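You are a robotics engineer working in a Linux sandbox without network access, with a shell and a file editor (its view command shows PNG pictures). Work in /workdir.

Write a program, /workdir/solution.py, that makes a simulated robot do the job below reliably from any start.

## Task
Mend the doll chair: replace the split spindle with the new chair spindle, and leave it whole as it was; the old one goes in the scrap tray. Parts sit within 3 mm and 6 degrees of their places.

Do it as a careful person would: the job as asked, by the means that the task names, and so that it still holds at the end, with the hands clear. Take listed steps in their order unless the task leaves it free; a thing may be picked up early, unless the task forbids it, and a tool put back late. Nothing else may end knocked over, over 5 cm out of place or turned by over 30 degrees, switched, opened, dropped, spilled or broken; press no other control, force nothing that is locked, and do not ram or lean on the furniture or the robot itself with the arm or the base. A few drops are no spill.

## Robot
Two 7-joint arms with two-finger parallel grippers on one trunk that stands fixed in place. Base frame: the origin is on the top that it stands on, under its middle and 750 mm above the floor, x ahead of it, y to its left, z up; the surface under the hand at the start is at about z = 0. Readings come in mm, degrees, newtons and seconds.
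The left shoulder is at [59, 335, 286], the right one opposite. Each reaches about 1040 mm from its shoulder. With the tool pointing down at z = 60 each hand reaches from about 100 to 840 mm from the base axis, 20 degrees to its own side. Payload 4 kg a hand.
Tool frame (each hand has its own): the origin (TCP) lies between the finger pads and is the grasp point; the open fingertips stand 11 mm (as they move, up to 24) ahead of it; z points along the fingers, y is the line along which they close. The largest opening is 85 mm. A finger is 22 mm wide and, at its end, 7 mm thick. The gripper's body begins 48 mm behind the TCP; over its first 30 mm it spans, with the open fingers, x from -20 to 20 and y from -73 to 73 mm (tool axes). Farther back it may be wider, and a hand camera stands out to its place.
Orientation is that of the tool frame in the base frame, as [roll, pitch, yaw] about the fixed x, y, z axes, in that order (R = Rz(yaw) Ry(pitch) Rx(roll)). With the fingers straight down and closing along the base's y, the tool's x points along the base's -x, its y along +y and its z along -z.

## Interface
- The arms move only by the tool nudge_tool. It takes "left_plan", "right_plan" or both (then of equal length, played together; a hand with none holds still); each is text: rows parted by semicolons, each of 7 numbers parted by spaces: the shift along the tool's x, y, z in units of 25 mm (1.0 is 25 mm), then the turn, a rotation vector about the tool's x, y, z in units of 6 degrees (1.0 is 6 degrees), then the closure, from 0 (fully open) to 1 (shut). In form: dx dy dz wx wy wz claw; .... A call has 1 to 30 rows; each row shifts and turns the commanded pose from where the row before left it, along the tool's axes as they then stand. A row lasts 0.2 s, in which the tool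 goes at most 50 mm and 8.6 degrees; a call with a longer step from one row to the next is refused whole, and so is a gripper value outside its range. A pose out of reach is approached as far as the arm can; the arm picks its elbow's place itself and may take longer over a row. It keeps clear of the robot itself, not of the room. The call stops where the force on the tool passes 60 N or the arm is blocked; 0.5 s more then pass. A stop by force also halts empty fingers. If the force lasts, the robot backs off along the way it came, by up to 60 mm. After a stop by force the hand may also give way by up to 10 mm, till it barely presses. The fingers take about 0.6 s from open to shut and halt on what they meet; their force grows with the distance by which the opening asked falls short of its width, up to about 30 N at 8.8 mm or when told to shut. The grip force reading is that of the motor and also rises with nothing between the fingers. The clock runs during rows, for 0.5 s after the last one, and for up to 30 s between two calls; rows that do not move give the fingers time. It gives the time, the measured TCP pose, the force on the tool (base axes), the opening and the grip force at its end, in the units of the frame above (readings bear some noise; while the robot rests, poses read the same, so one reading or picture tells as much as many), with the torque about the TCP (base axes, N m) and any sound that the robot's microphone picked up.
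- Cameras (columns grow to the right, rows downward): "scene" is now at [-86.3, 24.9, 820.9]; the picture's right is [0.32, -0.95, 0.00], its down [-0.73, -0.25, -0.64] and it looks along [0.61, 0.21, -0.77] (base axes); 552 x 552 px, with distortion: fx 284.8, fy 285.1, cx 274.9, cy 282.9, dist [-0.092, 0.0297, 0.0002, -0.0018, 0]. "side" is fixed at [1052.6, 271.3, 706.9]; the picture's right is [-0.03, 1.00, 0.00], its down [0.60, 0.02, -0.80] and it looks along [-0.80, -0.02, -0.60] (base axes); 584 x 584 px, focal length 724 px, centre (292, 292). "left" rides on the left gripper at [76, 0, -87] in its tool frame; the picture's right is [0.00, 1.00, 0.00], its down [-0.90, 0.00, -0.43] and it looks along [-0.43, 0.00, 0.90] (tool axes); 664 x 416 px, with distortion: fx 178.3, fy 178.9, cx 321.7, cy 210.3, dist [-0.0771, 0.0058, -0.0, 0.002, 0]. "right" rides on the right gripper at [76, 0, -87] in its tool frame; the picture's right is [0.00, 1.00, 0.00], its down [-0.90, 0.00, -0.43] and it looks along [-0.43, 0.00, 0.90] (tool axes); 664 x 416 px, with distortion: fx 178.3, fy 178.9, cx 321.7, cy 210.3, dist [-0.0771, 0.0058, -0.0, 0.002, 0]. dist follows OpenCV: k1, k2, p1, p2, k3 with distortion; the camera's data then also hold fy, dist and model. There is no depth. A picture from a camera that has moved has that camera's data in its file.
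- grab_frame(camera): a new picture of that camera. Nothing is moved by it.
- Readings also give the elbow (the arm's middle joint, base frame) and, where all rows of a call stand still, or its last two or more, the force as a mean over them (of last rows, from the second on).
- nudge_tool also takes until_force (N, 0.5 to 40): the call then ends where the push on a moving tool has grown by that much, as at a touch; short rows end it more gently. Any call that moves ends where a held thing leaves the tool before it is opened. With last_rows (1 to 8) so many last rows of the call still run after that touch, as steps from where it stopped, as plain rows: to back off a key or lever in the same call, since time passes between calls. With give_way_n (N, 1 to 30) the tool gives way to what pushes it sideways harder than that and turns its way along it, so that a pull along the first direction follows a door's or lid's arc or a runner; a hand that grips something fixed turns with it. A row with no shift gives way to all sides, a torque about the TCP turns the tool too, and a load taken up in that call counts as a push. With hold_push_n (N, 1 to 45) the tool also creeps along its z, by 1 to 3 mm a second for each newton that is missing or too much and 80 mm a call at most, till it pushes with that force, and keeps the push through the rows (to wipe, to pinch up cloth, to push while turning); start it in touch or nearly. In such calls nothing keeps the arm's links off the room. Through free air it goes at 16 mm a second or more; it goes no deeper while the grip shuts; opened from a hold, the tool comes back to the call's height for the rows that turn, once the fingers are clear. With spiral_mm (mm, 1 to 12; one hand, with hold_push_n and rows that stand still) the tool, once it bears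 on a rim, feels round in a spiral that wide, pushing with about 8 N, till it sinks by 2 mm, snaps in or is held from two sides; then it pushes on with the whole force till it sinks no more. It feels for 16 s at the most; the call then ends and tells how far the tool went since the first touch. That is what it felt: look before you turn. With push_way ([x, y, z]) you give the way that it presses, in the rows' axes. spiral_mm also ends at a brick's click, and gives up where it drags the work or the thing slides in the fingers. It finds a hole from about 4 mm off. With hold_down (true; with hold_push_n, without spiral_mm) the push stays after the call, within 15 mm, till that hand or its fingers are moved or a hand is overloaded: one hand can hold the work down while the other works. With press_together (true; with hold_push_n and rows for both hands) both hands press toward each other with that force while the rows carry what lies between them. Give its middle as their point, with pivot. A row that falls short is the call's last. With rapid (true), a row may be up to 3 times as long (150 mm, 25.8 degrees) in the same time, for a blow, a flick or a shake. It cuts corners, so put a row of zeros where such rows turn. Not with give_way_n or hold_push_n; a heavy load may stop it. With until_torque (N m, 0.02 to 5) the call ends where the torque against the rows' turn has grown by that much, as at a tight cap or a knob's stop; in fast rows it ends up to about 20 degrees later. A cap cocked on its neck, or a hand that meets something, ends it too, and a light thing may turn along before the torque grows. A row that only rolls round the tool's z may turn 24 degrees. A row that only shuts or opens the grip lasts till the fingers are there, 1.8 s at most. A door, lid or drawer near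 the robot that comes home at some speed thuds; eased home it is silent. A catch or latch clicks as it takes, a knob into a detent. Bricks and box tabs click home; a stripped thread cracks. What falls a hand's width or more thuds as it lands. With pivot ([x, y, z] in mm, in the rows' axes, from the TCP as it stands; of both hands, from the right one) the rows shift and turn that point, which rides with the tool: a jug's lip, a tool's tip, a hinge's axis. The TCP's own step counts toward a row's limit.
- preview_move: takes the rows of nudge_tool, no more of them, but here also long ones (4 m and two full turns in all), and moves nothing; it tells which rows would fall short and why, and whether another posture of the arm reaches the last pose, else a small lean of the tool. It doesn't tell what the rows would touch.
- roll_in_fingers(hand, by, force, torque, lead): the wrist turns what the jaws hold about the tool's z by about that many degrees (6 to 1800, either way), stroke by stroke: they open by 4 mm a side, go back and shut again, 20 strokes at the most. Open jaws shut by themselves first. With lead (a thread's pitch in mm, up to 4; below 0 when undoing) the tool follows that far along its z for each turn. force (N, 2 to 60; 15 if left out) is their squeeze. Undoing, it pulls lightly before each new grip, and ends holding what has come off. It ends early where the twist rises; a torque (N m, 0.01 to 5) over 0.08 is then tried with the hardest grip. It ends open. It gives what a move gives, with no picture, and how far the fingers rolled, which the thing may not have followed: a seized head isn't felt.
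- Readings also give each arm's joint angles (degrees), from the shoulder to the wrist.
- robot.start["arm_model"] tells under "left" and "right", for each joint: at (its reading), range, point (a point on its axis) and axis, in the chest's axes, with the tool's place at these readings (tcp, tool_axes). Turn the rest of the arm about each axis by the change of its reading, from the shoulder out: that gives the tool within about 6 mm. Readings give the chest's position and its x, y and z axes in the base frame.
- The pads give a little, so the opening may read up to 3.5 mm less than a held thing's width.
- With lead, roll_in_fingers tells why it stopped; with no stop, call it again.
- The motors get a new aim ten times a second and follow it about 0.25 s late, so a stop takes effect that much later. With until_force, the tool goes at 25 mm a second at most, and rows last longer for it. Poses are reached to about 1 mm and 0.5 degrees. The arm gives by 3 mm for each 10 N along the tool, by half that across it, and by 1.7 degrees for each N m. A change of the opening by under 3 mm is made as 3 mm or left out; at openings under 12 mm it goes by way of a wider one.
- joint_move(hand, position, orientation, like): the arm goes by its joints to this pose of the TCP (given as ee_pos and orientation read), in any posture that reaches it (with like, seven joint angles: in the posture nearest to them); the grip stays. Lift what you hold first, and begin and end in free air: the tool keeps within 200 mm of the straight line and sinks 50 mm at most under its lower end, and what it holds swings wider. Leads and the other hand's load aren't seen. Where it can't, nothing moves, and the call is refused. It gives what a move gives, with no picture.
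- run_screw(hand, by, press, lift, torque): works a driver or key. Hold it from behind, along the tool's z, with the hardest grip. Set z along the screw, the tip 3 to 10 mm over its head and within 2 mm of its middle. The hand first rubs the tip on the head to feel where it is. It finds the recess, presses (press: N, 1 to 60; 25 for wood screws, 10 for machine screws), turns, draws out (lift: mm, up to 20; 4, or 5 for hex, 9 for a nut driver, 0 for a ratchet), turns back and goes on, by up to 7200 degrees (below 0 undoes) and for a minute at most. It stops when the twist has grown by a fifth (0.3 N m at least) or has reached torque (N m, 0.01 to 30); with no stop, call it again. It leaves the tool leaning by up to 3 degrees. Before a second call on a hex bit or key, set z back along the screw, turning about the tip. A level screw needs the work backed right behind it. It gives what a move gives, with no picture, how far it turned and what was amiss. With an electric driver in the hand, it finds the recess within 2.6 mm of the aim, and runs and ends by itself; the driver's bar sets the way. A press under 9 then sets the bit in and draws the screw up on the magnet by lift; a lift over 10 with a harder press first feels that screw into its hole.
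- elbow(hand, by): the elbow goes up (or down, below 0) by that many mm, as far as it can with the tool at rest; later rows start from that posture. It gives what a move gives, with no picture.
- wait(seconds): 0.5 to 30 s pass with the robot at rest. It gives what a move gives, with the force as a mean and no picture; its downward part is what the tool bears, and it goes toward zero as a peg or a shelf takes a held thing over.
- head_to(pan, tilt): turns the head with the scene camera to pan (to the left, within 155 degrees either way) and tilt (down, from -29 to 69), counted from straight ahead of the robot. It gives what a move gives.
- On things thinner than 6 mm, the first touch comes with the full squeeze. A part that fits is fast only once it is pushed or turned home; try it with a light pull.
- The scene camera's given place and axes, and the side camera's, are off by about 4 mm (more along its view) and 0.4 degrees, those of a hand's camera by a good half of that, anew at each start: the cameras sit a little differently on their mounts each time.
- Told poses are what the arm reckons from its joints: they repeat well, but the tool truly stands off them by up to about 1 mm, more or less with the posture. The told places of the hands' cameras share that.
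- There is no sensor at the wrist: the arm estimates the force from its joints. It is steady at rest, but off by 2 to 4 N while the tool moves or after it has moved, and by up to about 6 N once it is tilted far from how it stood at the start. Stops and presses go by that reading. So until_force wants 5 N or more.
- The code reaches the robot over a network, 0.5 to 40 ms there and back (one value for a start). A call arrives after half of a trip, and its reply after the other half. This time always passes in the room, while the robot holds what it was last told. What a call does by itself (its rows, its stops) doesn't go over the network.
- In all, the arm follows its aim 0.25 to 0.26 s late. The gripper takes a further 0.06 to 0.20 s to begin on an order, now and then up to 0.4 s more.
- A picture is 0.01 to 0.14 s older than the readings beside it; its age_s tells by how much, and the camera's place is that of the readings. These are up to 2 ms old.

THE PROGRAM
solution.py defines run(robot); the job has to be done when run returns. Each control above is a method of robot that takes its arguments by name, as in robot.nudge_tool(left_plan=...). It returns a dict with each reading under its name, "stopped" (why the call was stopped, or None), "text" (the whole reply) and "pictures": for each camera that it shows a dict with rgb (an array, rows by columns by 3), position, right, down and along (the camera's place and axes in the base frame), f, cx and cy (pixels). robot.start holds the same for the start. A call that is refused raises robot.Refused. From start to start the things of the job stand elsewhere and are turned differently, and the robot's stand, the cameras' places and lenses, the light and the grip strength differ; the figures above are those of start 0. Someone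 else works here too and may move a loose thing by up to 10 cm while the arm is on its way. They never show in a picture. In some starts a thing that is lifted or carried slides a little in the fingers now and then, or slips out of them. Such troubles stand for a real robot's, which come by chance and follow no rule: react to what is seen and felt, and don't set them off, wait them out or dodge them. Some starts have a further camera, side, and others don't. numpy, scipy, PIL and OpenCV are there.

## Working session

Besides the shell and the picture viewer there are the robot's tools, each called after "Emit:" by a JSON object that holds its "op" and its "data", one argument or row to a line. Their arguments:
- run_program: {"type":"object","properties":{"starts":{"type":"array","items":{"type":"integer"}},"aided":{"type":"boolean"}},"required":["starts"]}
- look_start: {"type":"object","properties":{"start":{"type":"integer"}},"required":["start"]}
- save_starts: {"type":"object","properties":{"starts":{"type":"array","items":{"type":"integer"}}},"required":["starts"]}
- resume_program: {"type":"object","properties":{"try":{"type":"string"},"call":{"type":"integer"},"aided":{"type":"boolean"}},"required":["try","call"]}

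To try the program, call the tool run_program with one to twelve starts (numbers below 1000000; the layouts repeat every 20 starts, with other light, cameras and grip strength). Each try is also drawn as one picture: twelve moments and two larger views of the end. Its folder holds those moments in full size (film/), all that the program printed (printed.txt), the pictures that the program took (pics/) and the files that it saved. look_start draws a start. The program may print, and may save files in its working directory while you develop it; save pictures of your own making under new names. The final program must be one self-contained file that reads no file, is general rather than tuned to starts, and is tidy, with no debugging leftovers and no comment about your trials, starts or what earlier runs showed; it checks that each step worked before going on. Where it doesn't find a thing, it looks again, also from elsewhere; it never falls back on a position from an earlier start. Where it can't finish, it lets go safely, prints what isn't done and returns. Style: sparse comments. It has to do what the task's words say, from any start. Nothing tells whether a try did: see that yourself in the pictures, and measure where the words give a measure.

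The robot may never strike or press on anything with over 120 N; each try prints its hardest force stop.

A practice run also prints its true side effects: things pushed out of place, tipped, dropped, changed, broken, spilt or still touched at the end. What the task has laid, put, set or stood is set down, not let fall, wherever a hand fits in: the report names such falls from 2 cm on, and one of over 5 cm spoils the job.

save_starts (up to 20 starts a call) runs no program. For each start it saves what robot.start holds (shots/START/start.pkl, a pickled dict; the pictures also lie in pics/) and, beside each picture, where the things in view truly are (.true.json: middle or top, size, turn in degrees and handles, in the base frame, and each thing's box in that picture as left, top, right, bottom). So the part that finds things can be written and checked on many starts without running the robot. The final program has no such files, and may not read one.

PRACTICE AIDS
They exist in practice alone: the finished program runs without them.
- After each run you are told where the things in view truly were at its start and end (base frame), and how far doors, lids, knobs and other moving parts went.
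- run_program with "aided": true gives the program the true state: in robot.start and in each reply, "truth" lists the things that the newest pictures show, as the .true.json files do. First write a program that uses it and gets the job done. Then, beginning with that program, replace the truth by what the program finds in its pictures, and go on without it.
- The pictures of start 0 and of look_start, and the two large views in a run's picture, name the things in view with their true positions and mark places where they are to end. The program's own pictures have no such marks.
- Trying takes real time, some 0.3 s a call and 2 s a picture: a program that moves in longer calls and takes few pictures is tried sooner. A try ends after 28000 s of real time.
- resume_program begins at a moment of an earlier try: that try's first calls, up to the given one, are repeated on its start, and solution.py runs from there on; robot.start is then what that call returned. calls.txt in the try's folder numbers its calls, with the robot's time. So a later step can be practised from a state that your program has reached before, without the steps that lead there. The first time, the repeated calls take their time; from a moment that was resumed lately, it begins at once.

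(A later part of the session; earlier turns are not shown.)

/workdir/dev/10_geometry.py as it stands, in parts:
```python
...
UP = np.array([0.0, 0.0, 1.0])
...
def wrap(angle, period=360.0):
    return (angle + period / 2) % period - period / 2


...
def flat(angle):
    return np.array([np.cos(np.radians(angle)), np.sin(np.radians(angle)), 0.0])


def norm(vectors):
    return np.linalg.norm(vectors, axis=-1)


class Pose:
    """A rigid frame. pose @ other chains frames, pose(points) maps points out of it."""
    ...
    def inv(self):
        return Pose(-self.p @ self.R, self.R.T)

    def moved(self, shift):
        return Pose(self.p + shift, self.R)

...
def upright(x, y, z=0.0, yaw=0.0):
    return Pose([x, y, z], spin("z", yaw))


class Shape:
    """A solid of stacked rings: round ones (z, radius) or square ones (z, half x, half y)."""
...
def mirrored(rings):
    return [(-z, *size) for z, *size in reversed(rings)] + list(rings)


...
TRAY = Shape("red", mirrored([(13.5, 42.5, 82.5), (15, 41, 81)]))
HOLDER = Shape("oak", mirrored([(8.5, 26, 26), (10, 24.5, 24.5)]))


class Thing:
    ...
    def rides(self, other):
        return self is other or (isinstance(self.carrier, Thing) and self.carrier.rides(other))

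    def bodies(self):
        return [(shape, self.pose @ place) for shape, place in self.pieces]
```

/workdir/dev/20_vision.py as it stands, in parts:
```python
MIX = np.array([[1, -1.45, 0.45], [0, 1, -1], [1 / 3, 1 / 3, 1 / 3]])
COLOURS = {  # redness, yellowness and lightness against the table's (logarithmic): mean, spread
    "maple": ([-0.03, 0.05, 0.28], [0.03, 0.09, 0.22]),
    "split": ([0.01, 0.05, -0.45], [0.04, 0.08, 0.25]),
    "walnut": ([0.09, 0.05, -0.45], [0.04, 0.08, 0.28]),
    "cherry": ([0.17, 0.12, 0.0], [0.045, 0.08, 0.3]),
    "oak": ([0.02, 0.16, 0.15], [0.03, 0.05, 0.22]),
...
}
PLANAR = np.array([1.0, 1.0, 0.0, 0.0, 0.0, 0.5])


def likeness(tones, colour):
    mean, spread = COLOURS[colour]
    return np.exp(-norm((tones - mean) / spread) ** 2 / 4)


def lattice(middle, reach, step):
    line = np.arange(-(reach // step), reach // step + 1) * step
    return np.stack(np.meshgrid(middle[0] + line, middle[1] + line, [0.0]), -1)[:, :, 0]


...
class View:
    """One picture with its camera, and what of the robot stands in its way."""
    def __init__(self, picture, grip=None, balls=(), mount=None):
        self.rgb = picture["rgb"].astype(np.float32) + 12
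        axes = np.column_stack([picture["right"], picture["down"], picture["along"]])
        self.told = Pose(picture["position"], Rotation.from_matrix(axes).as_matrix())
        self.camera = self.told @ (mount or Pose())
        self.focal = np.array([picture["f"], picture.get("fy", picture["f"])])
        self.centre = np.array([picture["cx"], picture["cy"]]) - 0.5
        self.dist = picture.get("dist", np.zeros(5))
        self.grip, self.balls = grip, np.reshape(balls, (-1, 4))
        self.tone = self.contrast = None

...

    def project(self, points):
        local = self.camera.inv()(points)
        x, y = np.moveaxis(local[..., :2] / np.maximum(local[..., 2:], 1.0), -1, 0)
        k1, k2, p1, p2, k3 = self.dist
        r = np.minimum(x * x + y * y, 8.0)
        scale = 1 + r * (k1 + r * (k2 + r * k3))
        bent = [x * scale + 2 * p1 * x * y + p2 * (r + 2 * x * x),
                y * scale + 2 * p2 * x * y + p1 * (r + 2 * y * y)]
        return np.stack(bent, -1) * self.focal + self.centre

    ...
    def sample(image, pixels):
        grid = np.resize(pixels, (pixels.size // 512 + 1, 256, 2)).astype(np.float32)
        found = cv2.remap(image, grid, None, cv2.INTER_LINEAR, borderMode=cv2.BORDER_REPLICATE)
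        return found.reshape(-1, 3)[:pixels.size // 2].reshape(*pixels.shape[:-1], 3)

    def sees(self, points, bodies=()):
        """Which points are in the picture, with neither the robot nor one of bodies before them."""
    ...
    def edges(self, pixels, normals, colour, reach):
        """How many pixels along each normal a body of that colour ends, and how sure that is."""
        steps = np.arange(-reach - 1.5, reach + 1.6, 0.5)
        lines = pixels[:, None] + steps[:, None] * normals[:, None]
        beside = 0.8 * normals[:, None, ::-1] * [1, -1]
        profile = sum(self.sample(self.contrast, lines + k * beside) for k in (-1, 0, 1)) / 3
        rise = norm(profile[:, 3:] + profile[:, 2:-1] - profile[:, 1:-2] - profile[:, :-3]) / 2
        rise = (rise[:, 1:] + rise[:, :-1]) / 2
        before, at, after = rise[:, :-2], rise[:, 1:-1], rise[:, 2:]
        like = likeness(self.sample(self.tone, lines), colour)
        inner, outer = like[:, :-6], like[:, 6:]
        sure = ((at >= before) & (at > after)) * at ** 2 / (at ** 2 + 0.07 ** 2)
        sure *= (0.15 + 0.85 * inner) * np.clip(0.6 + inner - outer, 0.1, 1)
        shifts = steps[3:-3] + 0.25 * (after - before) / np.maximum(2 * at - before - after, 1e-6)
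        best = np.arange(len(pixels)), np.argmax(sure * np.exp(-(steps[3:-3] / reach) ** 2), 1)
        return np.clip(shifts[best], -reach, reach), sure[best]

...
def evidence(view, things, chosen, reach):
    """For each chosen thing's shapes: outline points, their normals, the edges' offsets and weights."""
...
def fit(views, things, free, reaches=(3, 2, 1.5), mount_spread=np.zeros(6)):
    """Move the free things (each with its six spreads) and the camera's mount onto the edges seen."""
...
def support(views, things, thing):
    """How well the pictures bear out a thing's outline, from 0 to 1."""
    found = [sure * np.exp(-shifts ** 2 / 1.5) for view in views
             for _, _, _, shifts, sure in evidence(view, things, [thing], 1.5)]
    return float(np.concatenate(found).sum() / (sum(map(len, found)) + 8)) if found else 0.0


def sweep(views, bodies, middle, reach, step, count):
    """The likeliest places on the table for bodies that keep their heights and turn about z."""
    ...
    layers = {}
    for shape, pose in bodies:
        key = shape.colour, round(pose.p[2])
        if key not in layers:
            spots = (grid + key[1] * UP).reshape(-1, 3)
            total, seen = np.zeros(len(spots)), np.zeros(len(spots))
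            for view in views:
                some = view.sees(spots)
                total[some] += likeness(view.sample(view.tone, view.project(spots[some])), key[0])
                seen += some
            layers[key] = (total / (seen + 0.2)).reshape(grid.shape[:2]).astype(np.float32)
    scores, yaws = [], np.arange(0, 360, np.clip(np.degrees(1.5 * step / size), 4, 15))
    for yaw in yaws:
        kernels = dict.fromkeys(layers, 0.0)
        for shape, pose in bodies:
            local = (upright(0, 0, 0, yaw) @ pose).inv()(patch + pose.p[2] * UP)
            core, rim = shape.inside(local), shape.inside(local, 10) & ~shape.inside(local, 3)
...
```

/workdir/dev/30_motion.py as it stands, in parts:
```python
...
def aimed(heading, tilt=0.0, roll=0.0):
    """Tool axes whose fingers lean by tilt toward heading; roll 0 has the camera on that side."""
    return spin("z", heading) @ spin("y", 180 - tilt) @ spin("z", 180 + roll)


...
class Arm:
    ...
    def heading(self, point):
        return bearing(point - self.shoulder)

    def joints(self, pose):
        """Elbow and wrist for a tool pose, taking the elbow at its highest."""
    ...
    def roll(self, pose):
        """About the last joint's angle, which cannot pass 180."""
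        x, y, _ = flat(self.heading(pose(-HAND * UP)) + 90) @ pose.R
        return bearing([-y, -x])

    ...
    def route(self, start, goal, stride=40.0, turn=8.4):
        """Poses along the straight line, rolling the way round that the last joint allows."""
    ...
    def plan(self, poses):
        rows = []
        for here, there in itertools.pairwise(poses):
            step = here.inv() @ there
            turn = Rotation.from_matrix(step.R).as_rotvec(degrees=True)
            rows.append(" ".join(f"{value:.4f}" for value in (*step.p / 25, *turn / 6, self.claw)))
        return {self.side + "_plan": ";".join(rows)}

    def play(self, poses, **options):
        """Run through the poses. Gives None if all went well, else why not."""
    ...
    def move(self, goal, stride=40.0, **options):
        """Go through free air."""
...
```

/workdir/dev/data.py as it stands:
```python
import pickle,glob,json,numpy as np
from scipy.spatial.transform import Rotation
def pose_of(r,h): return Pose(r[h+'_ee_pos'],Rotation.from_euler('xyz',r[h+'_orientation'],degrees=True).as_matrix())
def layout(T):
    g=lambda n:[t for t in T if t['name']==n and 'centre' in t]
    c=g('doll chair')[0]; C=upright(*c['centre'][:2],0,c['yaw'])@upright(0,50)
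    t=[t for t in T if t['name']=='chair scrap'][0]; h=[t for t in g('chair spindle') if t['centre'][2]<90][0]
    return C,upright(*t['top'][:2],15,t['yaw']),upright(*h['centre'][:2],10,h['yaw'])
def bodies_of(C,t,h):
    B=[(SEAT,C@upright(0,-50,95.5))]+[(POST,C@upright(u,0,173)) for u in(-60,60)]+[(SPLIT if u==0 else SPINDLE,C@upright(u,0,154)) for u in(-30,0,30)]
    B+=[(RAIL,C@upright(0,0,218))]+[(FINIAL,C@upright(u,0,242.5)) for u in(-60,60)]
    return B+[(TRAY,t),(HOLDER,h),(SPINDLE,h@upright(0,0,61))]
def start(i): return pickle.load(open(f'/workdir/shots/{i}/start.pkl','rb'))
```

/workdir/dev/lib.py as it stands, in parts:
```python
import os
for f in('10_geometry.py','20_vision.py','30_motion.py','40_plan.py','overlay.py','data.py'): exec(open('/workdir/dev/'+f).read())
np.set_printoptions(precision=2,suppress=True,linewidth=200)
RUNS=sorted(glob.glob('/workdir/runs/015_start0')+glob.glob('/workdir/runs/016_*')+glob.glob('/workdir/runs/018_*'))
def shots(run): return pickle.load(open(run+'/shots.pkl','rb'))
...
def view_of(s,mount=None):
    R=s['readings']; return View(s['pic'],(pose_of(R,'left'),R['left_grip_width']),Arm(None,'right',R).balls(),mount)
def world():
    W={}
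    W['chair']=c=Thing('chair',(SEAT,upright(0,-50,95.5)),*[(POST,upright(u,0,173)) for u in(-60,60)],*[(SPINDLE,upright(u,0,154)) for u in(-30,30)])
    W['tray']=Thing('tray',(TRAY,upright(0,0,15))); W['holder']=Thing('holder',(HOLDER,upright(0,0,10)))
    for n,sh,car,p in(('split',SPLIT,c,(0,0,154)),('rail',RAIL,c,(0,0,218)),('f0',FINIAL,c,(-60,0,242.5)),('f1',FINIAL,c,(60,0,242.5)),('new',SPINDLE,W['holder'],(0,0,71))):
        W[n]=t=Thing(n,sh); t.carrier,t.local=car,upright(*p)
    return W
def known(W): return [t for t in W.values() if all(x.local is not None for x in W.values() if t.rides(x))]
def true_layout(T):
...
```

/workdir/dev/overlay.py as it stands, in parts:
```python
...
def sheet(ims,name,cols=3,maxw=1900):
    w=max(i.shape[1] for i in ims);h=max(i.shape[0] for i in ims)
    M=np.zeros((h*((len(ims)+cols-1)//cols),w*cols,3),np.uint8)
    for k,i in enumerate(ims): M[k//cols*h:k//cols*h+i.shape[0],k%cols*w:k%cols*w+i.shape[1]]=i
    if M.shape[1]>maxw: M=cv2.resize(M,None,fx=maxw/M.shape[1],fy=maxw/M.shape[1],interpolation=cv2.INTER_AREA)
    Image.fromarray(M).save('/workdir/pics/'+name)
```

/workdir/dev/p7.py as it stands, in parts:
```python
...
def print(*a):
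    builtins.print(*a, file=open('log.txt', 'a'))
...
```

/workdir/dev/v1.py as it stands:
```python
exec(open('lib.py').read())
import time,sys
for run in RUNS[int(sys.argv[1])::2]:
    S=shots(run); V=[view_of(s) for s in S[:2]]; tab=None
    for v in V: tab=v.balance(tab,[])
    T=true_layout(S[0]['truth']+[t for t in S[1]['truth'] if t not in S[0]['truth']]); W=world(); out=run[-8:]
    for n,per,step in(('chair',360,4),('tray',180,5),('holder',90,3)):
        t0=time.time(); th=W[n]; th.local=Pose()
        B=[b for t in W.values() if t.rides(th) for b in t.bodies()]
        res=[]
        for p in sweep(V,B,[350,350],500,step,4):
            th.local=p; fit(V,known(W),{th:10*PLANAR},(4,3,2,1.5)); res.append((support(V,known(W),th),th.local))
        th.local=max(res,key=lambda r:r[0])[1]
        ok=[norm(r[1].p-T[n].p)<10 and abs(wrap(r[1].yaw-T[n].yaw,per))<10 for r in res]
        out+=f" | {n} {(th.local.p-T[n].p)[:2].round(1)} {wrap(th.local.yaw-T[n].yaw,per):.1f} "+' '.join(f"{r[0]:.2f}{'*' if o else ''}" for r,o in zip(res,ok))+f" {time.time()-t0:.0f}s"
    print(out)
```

View /workdir/pics/a.png

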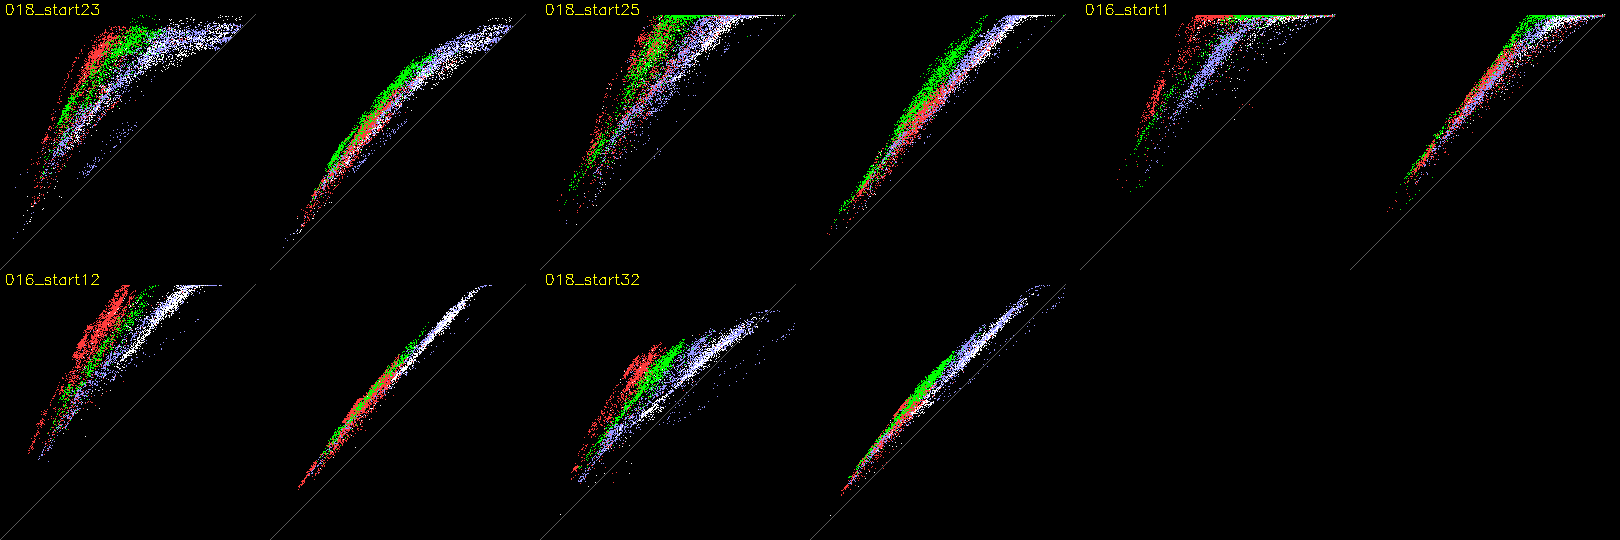

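```bash
cd /workdir/dev && python3 - <<'EOF'
s=open('20_vision.py').read()
s=s.replace('''def likeness(tones, colour):
    mean, spread = COLOURS[colour]
    return np.exp(-norm((tones - mean) / spread) ** 2 / 4)


''','')
a=s.index('        self.tone = self.contrast = None'); b=s.index('    def project(self')
s=s[:a]+'''        self.tone = np.log(cv2.GaussianBlur(self.rgb, (0, 0), 0.6))
        self.ceiling = np.percentile(self.tone, 99.9, (0, 1))
        self.table = None

    def balance(self, table, bodies):
        """Take the table's colour as the reference, given what it was before, if known."""
        spots = lattice(self.camera(300 * UP), 200 if table is None else 400, 12).reshape(-1, 3)
        tones = self.sample(self.tone, self.project(spots[self.sees(spots, bodies)]))
        if table is not None:
            tones = tones[norm((tones - table) @ MIX[:2].T * [2, 1]) < 0.08]
        self.table = np.linalg.solve(MIX, np.median(tones @ MIX.T, 0)) if len(tones) > 30 else table

    def likeness(self, pixels, colour):
        """How like a colour the pixels are. A channel near saturation may truly be higher."""
        mean, spread = COLOURS[colour]
        tones = self.sample(self.tone, pixels)
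        ideal = self.table + np.linalg.solve(MIX, mean)
        room = np.interp(tones - self.ceiling, [-0.3, -0.12, -0.03], [0, 0.07, 0.3])
        tones = np.clip(ideal + (tones - ideal)[..., 2:], tones, tones + room)
        return np.exp(-norm((tones - ideal) @ MIX.T / spread) ** 2 / 4)

'''+s[b:]
s=s.replace('''        profile = sum(self.sample(self.contrast, lines + k * beside) for k in (-1, 0, 1)) / 3
''','''        profile = sum(self.sample(self.rgb, lines + k * beside) for k in (-1, 0, 1)) / 3
        profile = profile / np.exp(self.table) @ MIX.T * [3, 1, 1]
''')
s=s.replace("likeness(self.sample(self.tone, lines), colour)","self.likeness(lines, colour)")
s=s.replace("likeness(view.sample(view.tone, view.project(spots[some])), key[0])","view.likeness(view.project(spots[some]), key[0])")
open('20_vision.py','w').write(s)
EOF
sed -i 's/for v in V: tab=v.balance(tab,\[\])/for v in V: v.balance(tab,[]); tab=v.table/' v1.py
export OMP_NUM_THREADS=1; (python3 v1.py 0 > o0.txt & python3 v1.py 1 > o1.txt; wait); cat o0.txt o1.txt | sed 's/| tray[^|]*//'
```

```text
5_start0 | chair [0.1 1. ] 0.4 0.58* 0.58* 0.13 0.27 5s | holder [-0.6  1.2] -1.7 0.57* 0.58* 0.04 0.15 2s
_start10 | chair [ 0.7 -0.9] -0.3 0.55* 0.33 0.11 0.32 5s | holder [ 2.  -1.4] -0.1 0.41* 0.13 0.42* 0.11 2s
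6_start2 | chair [ 0.9 -1.3] -0.2 0.55* 0.35 0.55* 0.18 5s | holder [ 1.1 -1.7] 0.1 0.46* 0.26* 0.05 0.21 2s
6_start7 | chair [1.9 0.6] 0.2 0.48* 0.15 0.15 0.18 5s | holder [1.1 1.4] 1.0 0.37* 0.37* 0.15 0.37* 2s
_start23 | chair [-3.8 -0.3] -0.1 0.29* 0.12 0.15 0.19 5s | holder [-2.   1.6] 31.9 0.16 0.11 0.11 0.15 2s
_start25 | chair [ 0.1 -2.3] -0.1 0.45* 0.39* 0.28 0.10 5s | holder [ 2.4 -1.1] 1.0 0.05 0.26* 0.10 0.05 2s
_start27 | chair [ 1.8 -2.2] -0.1 0.55* 0.31 0.55* 0.15 5s | holder [ 1.6 -1.1] 0.4 0.46* 0.21* 0.47* 0.46* 2s
_start29 | chair [ 1.  -0.8] -0.3 0.50* 0.29 0.31 0.12 5s | holder [1.5 0.5] -0.5 0.47* 0.30 0.47* 0.29 2s
_start32 | chair [-0.5 -0.4] 0.5 0.41* 0.19 0.15 0.15 5s | holder [-7.8  0.7] 0.8 0.33* 0.32* 0.06 0.19 2s
_start34 | chair [-1.   1.4] 0.4 0.44* 0.30 0.12 0.44* 5s | holder [-0.4  2. ] -0.3 0.49* 0.49* 0.30 0.32* 2s
6_start1 | chair [-2.5  2.6] 0.1 0.49* 0.17 0.12 0.29* 5s | holder [-2.9  0.8] 3.9 0.50* 0.22 0.29 0.25 2s
_start12 | chair [-1.8 -0.4] 0.5 0.47* 0.47* 0.47* 0.20 5s | holder [ 161. -522.] 18.6 0.12 0.10 0.05 0.18 2s
6_start4 | chair [-3.2  1.9] 0.1 0.52* 0.29 0.19 0.27 5s | holder [-2.8  1.3] 1.4 0.45* 0.05 0.33 0.08 2s
_start22 | chair [-0.9 -2.6] -0.1 0.45* 0.44* 0.28* 0.16 5s | holder [-3.9 -2.4] 1.6 0.46* 0.27* 0.19 0.21 2s
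_start24 | chair [2.9 3.4] 0.3 0.42* 0.22 0.26 0.17 5s | holder [0.5 4. ] 2.9 0.42* 0.05 0.36 0.10 2s
_start26 | chair [ 1.9 -1.2] 0.1 0.48* 0.48* 0.29 0.10 5s | holder [0.8 0.5] -0.3 0.49* 0.23 0.50* 0.11 2s
_start28 | chair [-3.2 -2.8] -0.3 0.51* 0.30 0.05 0.15 5s | holder [-3.2 -4.1] 2.2 0.33* 0.12 0.24 0.17 2s
_start31 | chair [ 5.6 -2.6] 0.1 0.49* 0.11 0.30* 0.09 5s | holder [ 7.2 -0.6] -4.0 0.49* 0.09 0.18 0.12 2s
_start33 | chair [-1.6  0.8] -0.1 0.52* 0.26 0.18 0.17 5s | holder [-1.5  1.8] -0.5 0.49* 0.13 0.07 0.18 2s
```

```bash
cd /workdir/dev && cat >> lib.py <<'EOF'
def show(v,things,chosen,k=5,pad=14,reach=1.5,size=None):
    E=list(evidence(v,things,chosen,reach)); 
    if not E: return np.zeros((50,50,3),np.uint8)
    a=np.vstack([v.project(e[1]) for e in E]); x0,y0=np.maximum(a.min(0)-pad,0).astype(int); x1,y1=(a.max(0)+pad).astype(int)
    if size: k=min(size/(x1-x0),size/(y1-y0))
    im=cv2.resize((v.rgb-12).astype(np.uint8)[y0:y1,x0:x1],None,fx=k,fy=k,interpolation=cv2.INTER_CUBIC)
    for o,P,n,sh,su in E:
        for q,nn,d,w in zip(v.project(P),n,sh,su):
            f=lambda q:tuple(np.round((q-[x0,y0]+.5)*k-.5).astype(int).tolist())
            col=(0,200,0) if w>.5 else (0,0,255) if w>.2 else (255,0,255)
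            cv2.circle(im,f(q),1,col,-1); 
            if w>.2: cv2.line(im,f(q),f(q+d*nn),col,1)
    return im
EOF
python3 -c "
exec(open('lib.py').read())
ims=[]
for r in ('018_start23','016_start12'):
    S=shots('../runs/'+r);T=true_layout(S[0]['truth']+S[1]['truth']); tab=None; W=world()
    V=[view_of(s) for s in S[:4]]
    for v in V: v.balance(tab,[]); tab=v.table
    for n in T: W[n].local=T[n]
    fit(V,known(W),{W[n]:5*PLANAR for n in T},(4,3,2,1.5),np.array([2,2,2,.3,.3,.3]))
    ims+=[show(V[1],known(W),[W['chair']],size=480),show(V[2],known(W),[W['chair']],size=480),show(V[0],known(W),[W['holder']],size=480),show(V[3],known(W),[W['holder']],size=480)]
    print([[round(support([v],known(W),W[n]),2) for v in V] for n in T])
sheet(ims,'a.png',4)
"
```

```text
[[0.41, 0.36, 0.4, 0.46], [0.69, 0.64, 0.69, 0.68], [0.23, 0.21, 0.14, 0.24]]
[[0.46, 0.51, 0.62, 0.53], [0.67, 0.66, 0.68, 0.65], [0.09, 0.18, 0.35, 0.22]]
```

View /workdir/pics/a.png

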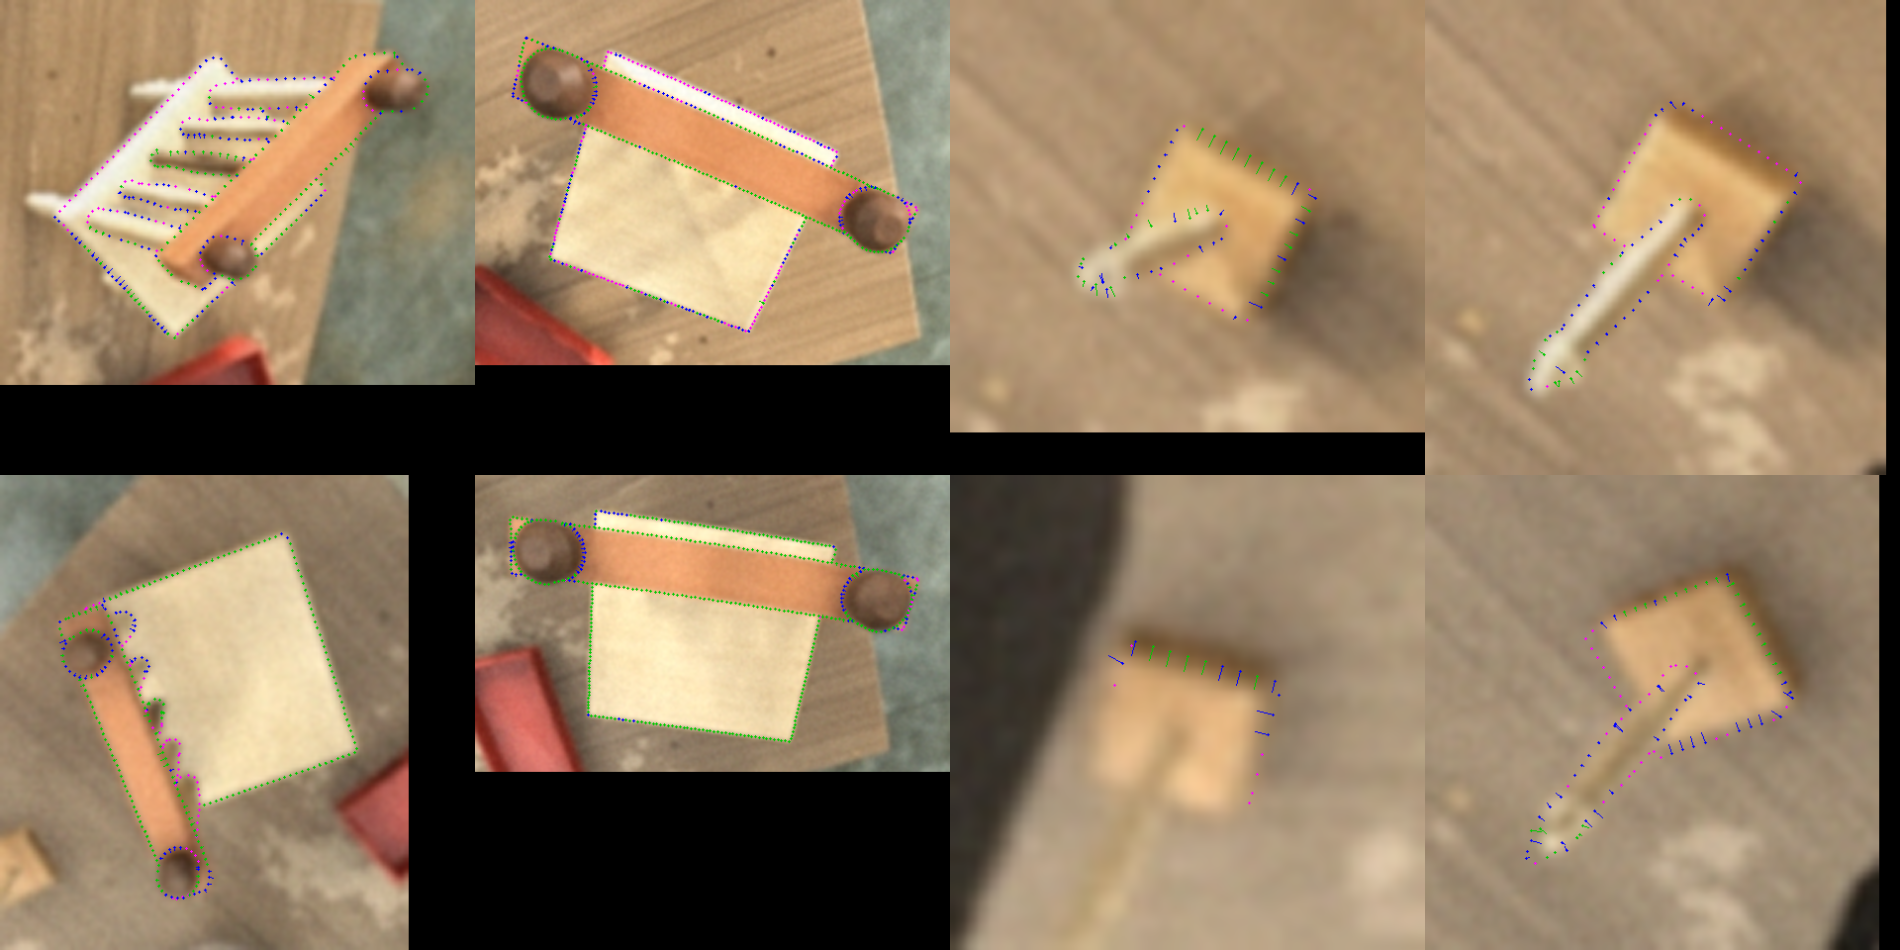

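```bash
cd /workdir/dev && python3 - <<'EOF'
s=open('20_vision.py').read()
a=s.index('COLOURS = {'); b=s.index('PLANAR =')
s=s[:a]+'''COLOURS = {  # against the table, logarithmic: redness and yellowness, their spreads, range of lightness
    "maple": ([-0.03, 0.05], [0.03, 0.09], [0.2, 1.0]),
    "split": ([0.01, 0.05], [0.04, 0.08], [-0.7, -0.35]),
    "walnut": ([0.09, 0.05], [0.04, 0.08], [-0.8, -0.25]),
    "cherry": ([0.17, 0.12], [0.045, 0.08], [-0.3, 0.3]),
    "oak": ([0.02, 0.16], [0.03, 0.05], [0.0, 0.45]),
    "red": ([0.65, -0.02], [0.2, 0.12], [-1.0, 0.0]),
}
'''+s[b:]
a=s.index('        mean, spread = COLOURS[colour]'); b=s.index('    def project(self')
s=s[:a]+'''        hue, spread, lightness = COLOURS[colour]
        tones = self.sample(self.tone, pixels)
        ideal = self.table + np.linalg.solve(MIX, [*hue, 0])
        room = np.interp(tones - self.ceiling, [-0.3, -0.12, -0.02], [0, 0.08, 0.5])
        misses = (np.clip(ideal + (tones - ideal)[..., 2:], tones, tones + room) - ideal) @ MIX.T
        misses[..., 2] -= np.clip(misses[..., 2], *lightness)
        return np.exp(-norm(misses / [*spread, 0.14]) ** 2 / 4)

'''+s[b:]
open('20_vision.py','w').write(s)
s=open('10_geometry.py').read()
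s=s.replace('''HOLDER = Shape("oak", mirrored([(8.5, 26, 26), (10, 24.5, 24.5)]))
''','''HOLDER = Shape("oak", mirrored([(8.5, 26, 26), (10, 24.5, 24.5)]))
HOLDER_TOP = Shape("oak", mirrored([(0.2, 25.4, 25.4)]))
''')
open('10_geometry.py','w').write(s)
s=open('lib.py').read()
s=s.replace("(HOLDER,upright(0,0,10)))","(HOLDER,upright(0,0,10)),(HOLDER_TOP,upright(0,0,19.2)))")
open('lib.py','w').write(s)
EOF
cat > v2.py <<'EOF'
exec(open('lib.py').read())
import time,sys
out_all={}
for run in RUNS[int(sys.argv[1])::2]:
    S=shots(run); V=[view_of(s) for s in S[:5]]; tab=None
    T=true_layout(S[0]['truth']+[t for t in S[1]['truth'] if t not in S[0]['truth']]); W=world(); out=run[-8:]
    for v in V: v.balance(tab,[]); tab=v.table
    for n,per,step,VV in(('chair',360,4,V[:2]),('tray',180,5,V),('holder',90,3,V)):
        t0=time.time(); th=W[n]; th.local=Pose()
        B=[b for t in W.values() if t.rides(th) for b in t.bodies()]
        res=[]
        for p in sweep(VV,B,[350,350],500,step,4):
            th.local=p; fit(VV,known(W),{th:10*PLANAR},(4,3,2,1.5)); res.append((support(VV,known(W),th),th.local))
        th.local=max(res,key=lambda r:r[0])[1]
        ok=[norm(r[1].p-T[n].p)<10 and abs(wrap(r[1].yaw-T[n].yaw,per))<10 for r in res]
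        if n=='chair':
            fit(V,known(W),{th:10*PLANAR},(8,5,3,2,1.5,1.5),np.array([2,2,2,.3,.3,.3])); m=V[0].told.inv()@V[0].camera
            out+=f" m {m.p.round(1)} {Rotation.from_matrix(m.R).as_rotvec(degrees=True)} {support(V,known(W),th):.2f}"
        out+=f" | {n[0]} {(th.local.p-T[n].p)[:2].round(1)} {wrap(th.local.yaw-T[n].yaw,per):.1f} "+f"{max([r[0] for r,o in zip(res,ok) if o]+[0]):.2f}/{max([r[0] for r,o in zip(res,ok) if not o]+[0]):.2f}"
    print(out); pickle.dump((m.p,m.R,{n:(W[n].local.p,W[n].local.R) for n in T}),open(run+'/calib.pkl','wb'))
EOF
export OMP_NUM_THREADS=1; time (python3 v2.py 0 > o0.txt & python3 v2.py 1 > o1.txt; wait); cat o0.txt o1.txt
```

```text
5_start0 m [-0.7  1.  -0.7] [0.14 0.02 0.11] 0.67 | c [0.  0.7] 0.2 0.63/0.31 | t [-0.5  0.7] 0.4 0.81/0.50 | h [0.1 0.6] -0.1 0.53/0.17
_start10 m [-1.1 -0.9  0.3] [-0.13  0.01 -0.08] 0.65 | c [0.  0.1] -0.2 0.60/0.35 | t [-0.4 -0.3] 0.2 0.81/0.52 | h [ 0.5 -0.3] -0.1 0.45/0.14
6_start2 m [-0.1  0.9  0. ] [ 0.06 -0.07 -0.11] 0.68 | c [-0.1 -0.5] -0.2 0.66/0.40 | t [ 0.3 -1.5] -0.3 0.86/0.57 | h [-0.1 -0.9] -0.0 0.50/0.20
6_start7 m [ 0.9 -1.3  2.1] [-0.13 -0.04 -0.1 ] 0.59 | c [0.3 0.9] 0.1 0.50/0.16 | t [0.1 0.9] -0.2 0.72/0.47 | h [0.2 0.5] 0.3 0.38/0.22
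_start23 m [-1.1 -3.5  2.3] [ 0.07 -0.03  0.04] 0.50 | c [-0.5  0.6] 0.1 0.36/0.20 | t [-0.9  0.2] 0.2 0.78/0.23 | h [-0.5  1.6] -0.9 0.30/0.12
_start25 m [-3.9 -0.4  0.4] [ 0.08 -0.03  0.09] 0.56 | c [0.6 0.9] -0.1 0.48/0.31 | t [0.4 0.7] -0.1 0.70/0.49 | h [1.  1.1] -0.1 0.35/0.14
_start27 m [-0.8 -0.3  1.4] [-0.12  0.07 -0.11] 0.67 | c [-0.  -1.2] -0.2 0.59/0.33 | t [-1. -1.] -0.2 0.80/0.53 | h [-0.  -1.3] -0.2 0.44/0.17
_start29 m [ 0.1 -0.6  1.9] [-0.15  0.02 -0.11] 0.60 | c [0.2 0.2] -0.1 0.55/0.33 | t [-0.5  0.6] 0.4 0.78/0.56 | h [0.3 0.5] -0.2 0.48/0.27
_start32 m [-0.1 -1.3 -0.7] [0.   0.02 0.11] 0.56 | c [0.3 0.7] 0.1 0.44/0.20 | t [-0.2  0.6] 0.1 0.80/0.54 | h [0.7 0.9] -0.3 0.41/0.15
_start34 m [ 1.9 -2.1 -0.5] [-0.09 -0.   -0.07] 0.60 | c [1.1 0.7] 0.1 0.51/0.34 | t [0.7 0.5] 0.7 0.81/0.56 | h [1.8 0.1] -0.2 0.55/0.21
6_start1 m [ 0.2  0.8 -2.5] [0.31 0.01 0.19] 0.56 | c [-0.   0.6] 0.1 0.50/0.19 | t [0.6 0.2] -0.3 0.76/0.49 | h [0.5 0.3] -0.3 0.56/0.31
_start12 m [-0.1 -0.8  0.3] [0.04 0.09 0.23] 0.61 | c [-0.6 -0.2] 0.0 0.50/0.18 | t [-0.5 -0.5] 0.2 0.74/0.49 | h [ 0.1 -0.6] -0.4 0.25/0.14
6_start4 m [-1.  -0.8 -3.1] [-0.02  0.2   0.07] 0.62 | c [0.  0.6] 0.0 0.55/0.31 | t [0.8 0.3] -0.1 0.75/0.55 | h [0.3 0.1] -0.1 0.37/0.18
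_start22 m [ 0.3 -0.2  1. ] [ 0.27 -0.25  0.07] 0.68 | c [-1.1 -0.4] -0.2 0.54/0.21 | t [-1.2 -1.5] -0.3 0.86/0.55 | h [-1.5 -1. ] -0.2 0.57/0.22
_start24 m [ 3.1 -2.2  2.9] [-0.24  0.12  0.27] 0.64 | c [ 0.6 -1. ] 0.0 0.47/0.29 | t [ 0.9 -1.4] 0.0 0.78/0.57 | h [ 0.9 -1.5] -0.3 0.41/0.19
_start26 m [1.3 1.  2.9] [ 0.12 -0.12 -0.01] 0.63 | c [ 0.1 -0.2] -0.1 0.57/0.35 | t [-0.2  0. ] 0.4 0.76/0.55 | h [ 0.5 -0.2] -0.4 0.50/0.19
_start28 m [ 0.7 -4.5 -1.8] [-0.17 -0.04 -0.26] 0.62 | c [-0.  -1.1] -0.2 0.53/0.25 | t [-1.2 -1.6] -0.8 0.79/0.27 | h [ 0.1 -2.4] 0.0 0.51/0.20
_start31 m [-3.   0.7  2.5] [ 0.07 -0.    0.01] 0.62 | c [1.2 0.9] -0.1 0.56/0.21 | t [1.9 1.5] 0.0 0.68/0.54 | h [2.1 1. ] -0.6 0.46/0.19
_start33 m [-0.7  1.6 -2.3] [ 0.13  0.19 -0.23] 0.68 | c [-0.2  1.3] 0.2 0.57/0.25 | t [-1.7  1. ] 0.4 0.80/0.56 | h [-0.8  2. ] 0.3 0.51/0.26
real	1m58.293s
user	3m37.182s
sys	0m5.693s
```

```bash
cd /workdir/dev
cat > p8.py <<'EOF'

def run(robot):
    R=dict(robot.start); L=Arm(robot,'left',R); L.claw=1.0
    print(R['left_joint angles'],R['left_ee_pos'])
    def pv(goal):
        r=robot.preview_move(**L.plan(L.route(L.aim,goal,80,30))); print({k:v for k,v in r.items() if k!='pictures'},'\n')
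    pv(L.aim.moved(100*UP))
    pv(Pose([458,407,300],aimed(60)))
    pv(Pose([458,407,300],aimed(-100)))
    L.move(L.aim.moved(220*UP))
    goal=Pose([458,407,450],aimed(60))
    elbow,wrist=L.joints(goal); h=L.heading(wrist)
    ang=lambda v:np.degrees(np.arctan2(v@flat(h),v[2]))
    a,b=ang(elbow-L.shoulder),ang(wrist-elbow)
    like=[-h,a,0,b-a,0,180-b,L.roll(goal)]
    print('like',np.round(like))
    r=robot.joint_move(hand='left',position=goal.p.tolist(),orientation=Rotation.from_matrix(goal.R).as_euler('xyz',degrees=True).tolist(),like=[float(v) for v in like])
    print(r['text'][:900])
EOF
cat 10_geometry.py 20_vision.py 30_motion.py 40_plan.py p8.py > ../solution.py
```

```text
(no output)
```

Emit:
{"op": "resume_program", "data": {
  "try": "018_start28",
  "call": 139
}}

```text
start 28: the program crashed; ended at 183 s after 4 calls; force stops 0; side effects: chair spindle1 is still touched; picture: runs/019_start28/film.png
truly, at the start (base frame, mm): doll chair middle [501.0, 381.0, 122.0], turned 58.0 degrees; chair spindle middle [443.0, 382.0, 154.0], turned 58.0 degrees; chair spindle middle [623.0, 484.0, 71.0], turned 18.0 degrees; chair spindle middle [474.0, 433.0, 154.0], turned 58.0 degrees; crest rail middle [459.0, 408.0, 218.0], turned 58.0 degrees; walnut finial middle [427.0, 357.0, 243.0], turned 58.0 degrees; walnut finial middle [490.0, 459.0, 243.0], turned 58.0 degrees; split spindle middle [459.0, 408.0, 154.0], turned 58.0 degrees; chair scrap top [572.0, 130.0, 5.0], turned 89.0 degrees; oil bottle middle [478.0, -25.0, 45.0], turned 45.0 degrees; scrap tray middle [572.0, 130.0, 15.0], turned 89.0 degrees; wax brush middle [424.0, -80.0, 20.0], turned 45.0 degrees; oak gift tray middle [284.0, 53.0, 15.0], turned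 45.0 degrees; beeswax tin middle [363.0, -140.0, 15.0], turned 45.0 degrees
truly, at the end (base frame, mm): doll chair middle [498.0, 381.0, 122.0], turned 58.0 degrees; chair spindle middle [440.0, 382.0, 154.0], turned 58.0 degrees; chair spindle middle [621.0, 484.0, 280.0], turned 18.0 degrees; chair spindle middle [472.0, 433.0, 154.0], turned 59.0 degrees; crest rail middle [543.0, 353.0, 116.0], turned 58.0 degrees; walnut finial middle [493.0, 333.0, 115.0], turned 60.0 degrees; walnut finial middle [538.0, 410.0, 115.0], turned -77.0 degrees; split spindle middle [573.0, 132.0, 12.0], turned -78.0 degrees; chair scrap top [572.0, 130.0, 5.0], turned 89.0 degrees; spindle holder middle [623.0, 483.0, 10.0], turned 18.0 degrees; beeswax tin middle [363.0, -140.0, 15.0], turned 45.0 degrees; wax brush middle [424.0, -80.0, 20.0], turned 45.0 degrees; oil bottle middle [478.0, -25.0, 45.0], turned 45.0 degrees
[-172.7, -52.2, -116.4, 59.7, -45.1, 90.4, 43.5] [622.9, 484.8, 227.3]
{'stopped': None, 'text': 'every row is in reach', 'every row is in reach': ''} 

{'stopped': None, 'text': 'every row is in reach', 'every row is in reach': ''} 

{'stopped': None, 'text': 'every row is in reach', 'every row is in reach': ''} 

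Traceback (most recent call last):
  File "solution.py", line 628, in run
    L.move(L.aim.moved(220*UP))
    ~~~~~~^^^^^^^^^^^^^^^^^^^^^
  File "solution.py", line 534, in move
    raise Trouble(f"the {self.side} arm stopped: {failure}")
<run_path>.Trouble: the left arm stopped: a pose was out of reach
```

```bash
cd /workdir/dev && python3 - <<'EOF'
s=open('p8.py').read()
s=s.replace("    pv(L.aim.moved(100*UP))\n","    pv(L.aim.moved(220*UP))\n").replace("    pv(Pose([458,407,300],aimed(60)))\n    pv(Pose([458,407,300],aimed(-100)))\n","")
s=s.replace("    L.move(L.aim.moved(220*UP))\n","    print(L.play(L.route(L.aim,L.aim.moved(220*UP))),R['text'][:1200])\n")
open('p8.py','w').write(s)
EOF
cat 10_geometry.py 20_vision.py 30_motion.py 40_plan.py p8.py > ../solution.py
```

```text
(no output)
```

Emit:
{"op": "resume_program", "data": {
  "try": "018_start28",
  "call": 139
}}

```text
start 28: the program crashed; ended at 183 s after 3 calls; force stops 0; side effects: chair spindle1 is still touched; picture: runs/020_start28/film.png
truly, at the start (base frame, mm): doll chair middle [501.0, 381.0, 122.0], turned 58.0 degrees; chair spindle middle [443.0, 382.0, 154.0], turned 58.0 degrees; chair spindle middle [623.0, 484.0, 71.0], turned 18.0 degrees; chair spindle middle [474.0, 433.0, 154.0], turned 58.0 degrees; crest rail middle [459.0, 408.0, 218.0], turned 58.0 degrees; walnut finial middle [427.0, 357.0, 243.0], turned 58.0 degrees; walnut finial middle [490.0, 459.0, 243.0], turned 58.0 degrees; split spindle middle [459.0, 408.0, 154.0], turned 58.0 degrees; chair scrap top [572.0, 130.0, 5.0], turned 89.0 degrees; oil bottle middle [478.0, -25.0, 45.0], turned 45.0 degrees; scrap tray middle [572.0, 130.0, 15.0], turned 89.0 degrees; wax brush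 middle [424.0, -80.0, 20.0], turned 45.0 degrees; oak gift tray middle [284.0, 53.0, 15.0], turned 45.0 degrees; beeswax tin middle [363.0, -140.0, 15.0], turned 45.0 degrees
truly, at the end (base frame, mm): doll chair middle [498.0, 381.0, 122.0], turned 58.0 degrees; chair spindle middle [440.0, 382.0, 154.0], turned 58.0 degrees; chair spindle middle [621.0, 484.0, 280.0], turned 18.0 degrees; chair spindle middle [472.0, 433.0, 154.0], turned 59.0 degrees; crest rail middle [543.0, 353.0, 116.0], turned 58.0 degrees; walnut finial middle [493.0, 333.0, 115.0], turned 60.0 degrees; walnut finial middle [538.0, 410.0, 115.0], turned -77.0 degrees; split spindle middle [573.0, 132.0, 12.0], turned -78.0 degrees; chair scrap top [572.0, 130.0, 5.0], turned 89.0 degrees; spindle holder middle [623.0, 483.0, 10.0], turned 18.0 degrees; beeswax tin middle [363.0, -140.0, 15.0], turned 45.0 degrees; wax brush middle [424.0, -80.0, 20.0], turned 45.0 degrees; oil bottle middle [478.0, -25.0, 45.0], turned 45.0 degrees
[-172.7, -52.2, -116.4, 59.7, -45.1, 90.4, 43.5] [623.1, 485.0, 227.2]
{'stopped': None, 'text': 'left hand would fall short: row 2, 3 (row 2: joint 1, 6 at its end (1 is at the shoulder); short by 37.0 mm and 0.0 degrees; no clear posture reaches the last pose from here; it does with the tool turned by [0.0, -15.0, 0.0] degrees about the base axes)', 'left hand would fall short': 'row 2, 3 (row 2: joint 1, 6 at its end (1 is at the shoulder); short by 37.0 mm and 0.0 degrees; no clear posture reaches the last pose from here; it does with the tool turned by [0.0, -15.0, 0.0] degrees about the base axes)'} 

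a pose was out of reach t: 182.5
left_ee_pos: [621.3, 484.2, 336.2]
left_orientation: [179.9, -0.3, -0.1]
left_force: [0.5, 0.2, -0.8]
left_wrist_torque: [0.22, 0.24, -0.15]
left_grip_width: 12.0
left_finger_force: 39.7
left_joint angles: [-175.3, -57.6, -83.2, 42.4, -71.4, 117.4, 44.3]
left_elbow: [417.1, 290.0, 505.9]
left hand out of reach, approached as far as the arm can: row 4 (row 4: joint 1, 6 at its end (1 is at the shoulder); short by 37.0 mm and 0.0 degrees)
right_ee_pos: [401.9, -190.8, 429.2]
right_orientation: [-179.8, -0.2, 19.8]
right_force: [-0.1, 1.6, 0.9]
right_wrist_torque: [-0.16, 0.04, 0.25]
right_grip_width: 0.0
right_finger_force: 30.3
right_joint angles: [46.2, 7.6, 29.5, 76.6, -4.0, 96.5, 2.4]
right_elbow: [104.9, -291.9, 701.9]
left joints allow a turn about the tool's z of: [130.0, -220.0]
chest position: [0.0, -0.0, 285.7]
chest axes: [[1.0, 0.0, 0.0], [0.0, 1.0, 0.0], [0.0, 0.0, 1.0]]
head pan, tilt: [20.2, 46.9]
like [-10.  14.   0.  64.   0. 102. -50.]
Traceback (most recent call last):
  File "solution.py", line 633, in run
    r=robot.joint_move(hand='left',position=goal.p.tolist(),orientation=Rotation.from_matrix(goal.R).as_euler('xyz',degrees=True).tolist(),like=[float(v) for v in like])
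Refused: it found no way there; nothing moved
```

```bash
cd /workdir/dev && for s in 22 23 24 26 28 32; do grep -E "^(hold|press|pop|still|!!)" ../runs/018_start$s/log.txt | cut -c1-110 | awk 'NR!=2&&NR!=4&&NR!=6'; done
```

```text
hold (-58, 103, 30, 55, 60, 7, 40, 38)
press [-1.  -2.3 -3.4] [2.6 1.7 3.3]
press [-1.4 -3.1 -3.7] [4.8 4.1 6.8]
press [-1.8 -4.2 -3.8] [ 4.5  5.9 11.4]
pop 1 t 56.3 [429.9, 395.2, 262.7] F [-1.7, 1.5, -1.1] w 20.8 heard: pop
pop 1 t 69.1 [424.0, 515.0, 263.1] F [-1.2, 3.7, 0.6] w 20.8 heard: pop
still [-1.7 -4.9 -3.9] [ 4.   5.  12.1]
hold (-45, 103, 10, 45, 0, 26, 41, 100)
press [-0.2 -0.5 -0.3] [1.5 1.4 5.3]
press [-1.1 -1.7 -0.7] [2.8 3.6 9.4]
press [-1.8 -2.8 -0.6] [ 3.6  5.9 13.7]
pop 1 t 53.5 [473.7, 378.8, 262.4] F [-0.4, -0.5, -1.3] w 20.6 heard: pop
pop 1 t 65.2 [592.6, 386.3, 262.3] F [0.0, -1.2, -0.5] w 20.6 heard: pop
still [-2.1 -3.2 -0.6] [ 2.1  3.9 14.3]
hold (0, 231, -20, 65, 90, 22, 27, 51)
press [-1.4 -0.8  0.5] [1.2 1.9 5.6]
press [-3.5 -2.   0.3] [ 0.9  2.7 10.9]
press [-4.9 -3.1  0. ] [ 0.9  3.2 16.6]
!! MOVED chair [630. 266.   0.] [628. 264.   0.] at finial0 t 44.1
pop 1 t 48.5 [654.5, 210.3, 263.7] F [-1.7, -1.5, 1.9] w 20.9 heard: pop
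hold (-58, 103, 60, 45, 90, 14, 38, 50)
press [-0.1 -1.5 -2.4] [2.2 2.3 5.2]
press [-0.6 -2.4 -2.4] [ 3.8  4.5 10.4]
press [-1.5 -3.4 -2.5] [ 5.   5.1 16.1]
pop 1 t 51.6 [507.3, 160.5, 262.2] F [1.1, -0.3, -1.2] w 20.7 heard: pop
pop 1 t 63.0 [496.0, 279.8, 262.3] F [0.4, 0.5, 0.4] w 20.7 heard: pop
still [-2.2 -3.6 -2.4] [ 3.9  4.2 16.6]
hold (-45, 103, 40, 45, 120, 19, 45, 44)
press [-1.6 -0.4 -1.8] [-0.6  0.1  1.8]
press [-2.2 -1.3 -1.9] [2.4 4.  7.1]
press [-2.8 -2.3 -2.1] [ 2.6  5.1 12.5]
pop 1 t 52.8 [425.9, 355.8, 261.2] F [-0.3, -3.4, -2.8] w 20.8 heard: pop
pop 1 t 65.5 [489.3, 458.3, 262.4] F [-0.8, -1.9, -2.0] w 20.8 heard: pop
still [-3.6 -2.5 -2.3] [ 1.4  4.4 13.6]
hold (-45, 103, 10, 45, 90, 14, 41, 41)
press [-1.2 -1.3 -2.3] [ 0.5 -0.7  4. ]
press [-1.3 -2.5 -2.5] [1.  2.5 8.1]
press [-1.9 -3.9 -2.6] [ 2.7  5.4 11.6]
pop 0 t 52.9 [208.9, 510.4, 260.7] F [1.5, 0.7, -2.7] w 20.8 heard: pop
pop 1 t 63.4 [259.5, 618.7, 261.5] F [3.4, 1.4, -0.6] w 20.8 heard: pop
still [-2.6 -5.  -2.4] [ 1.   2.8 13.8]
```

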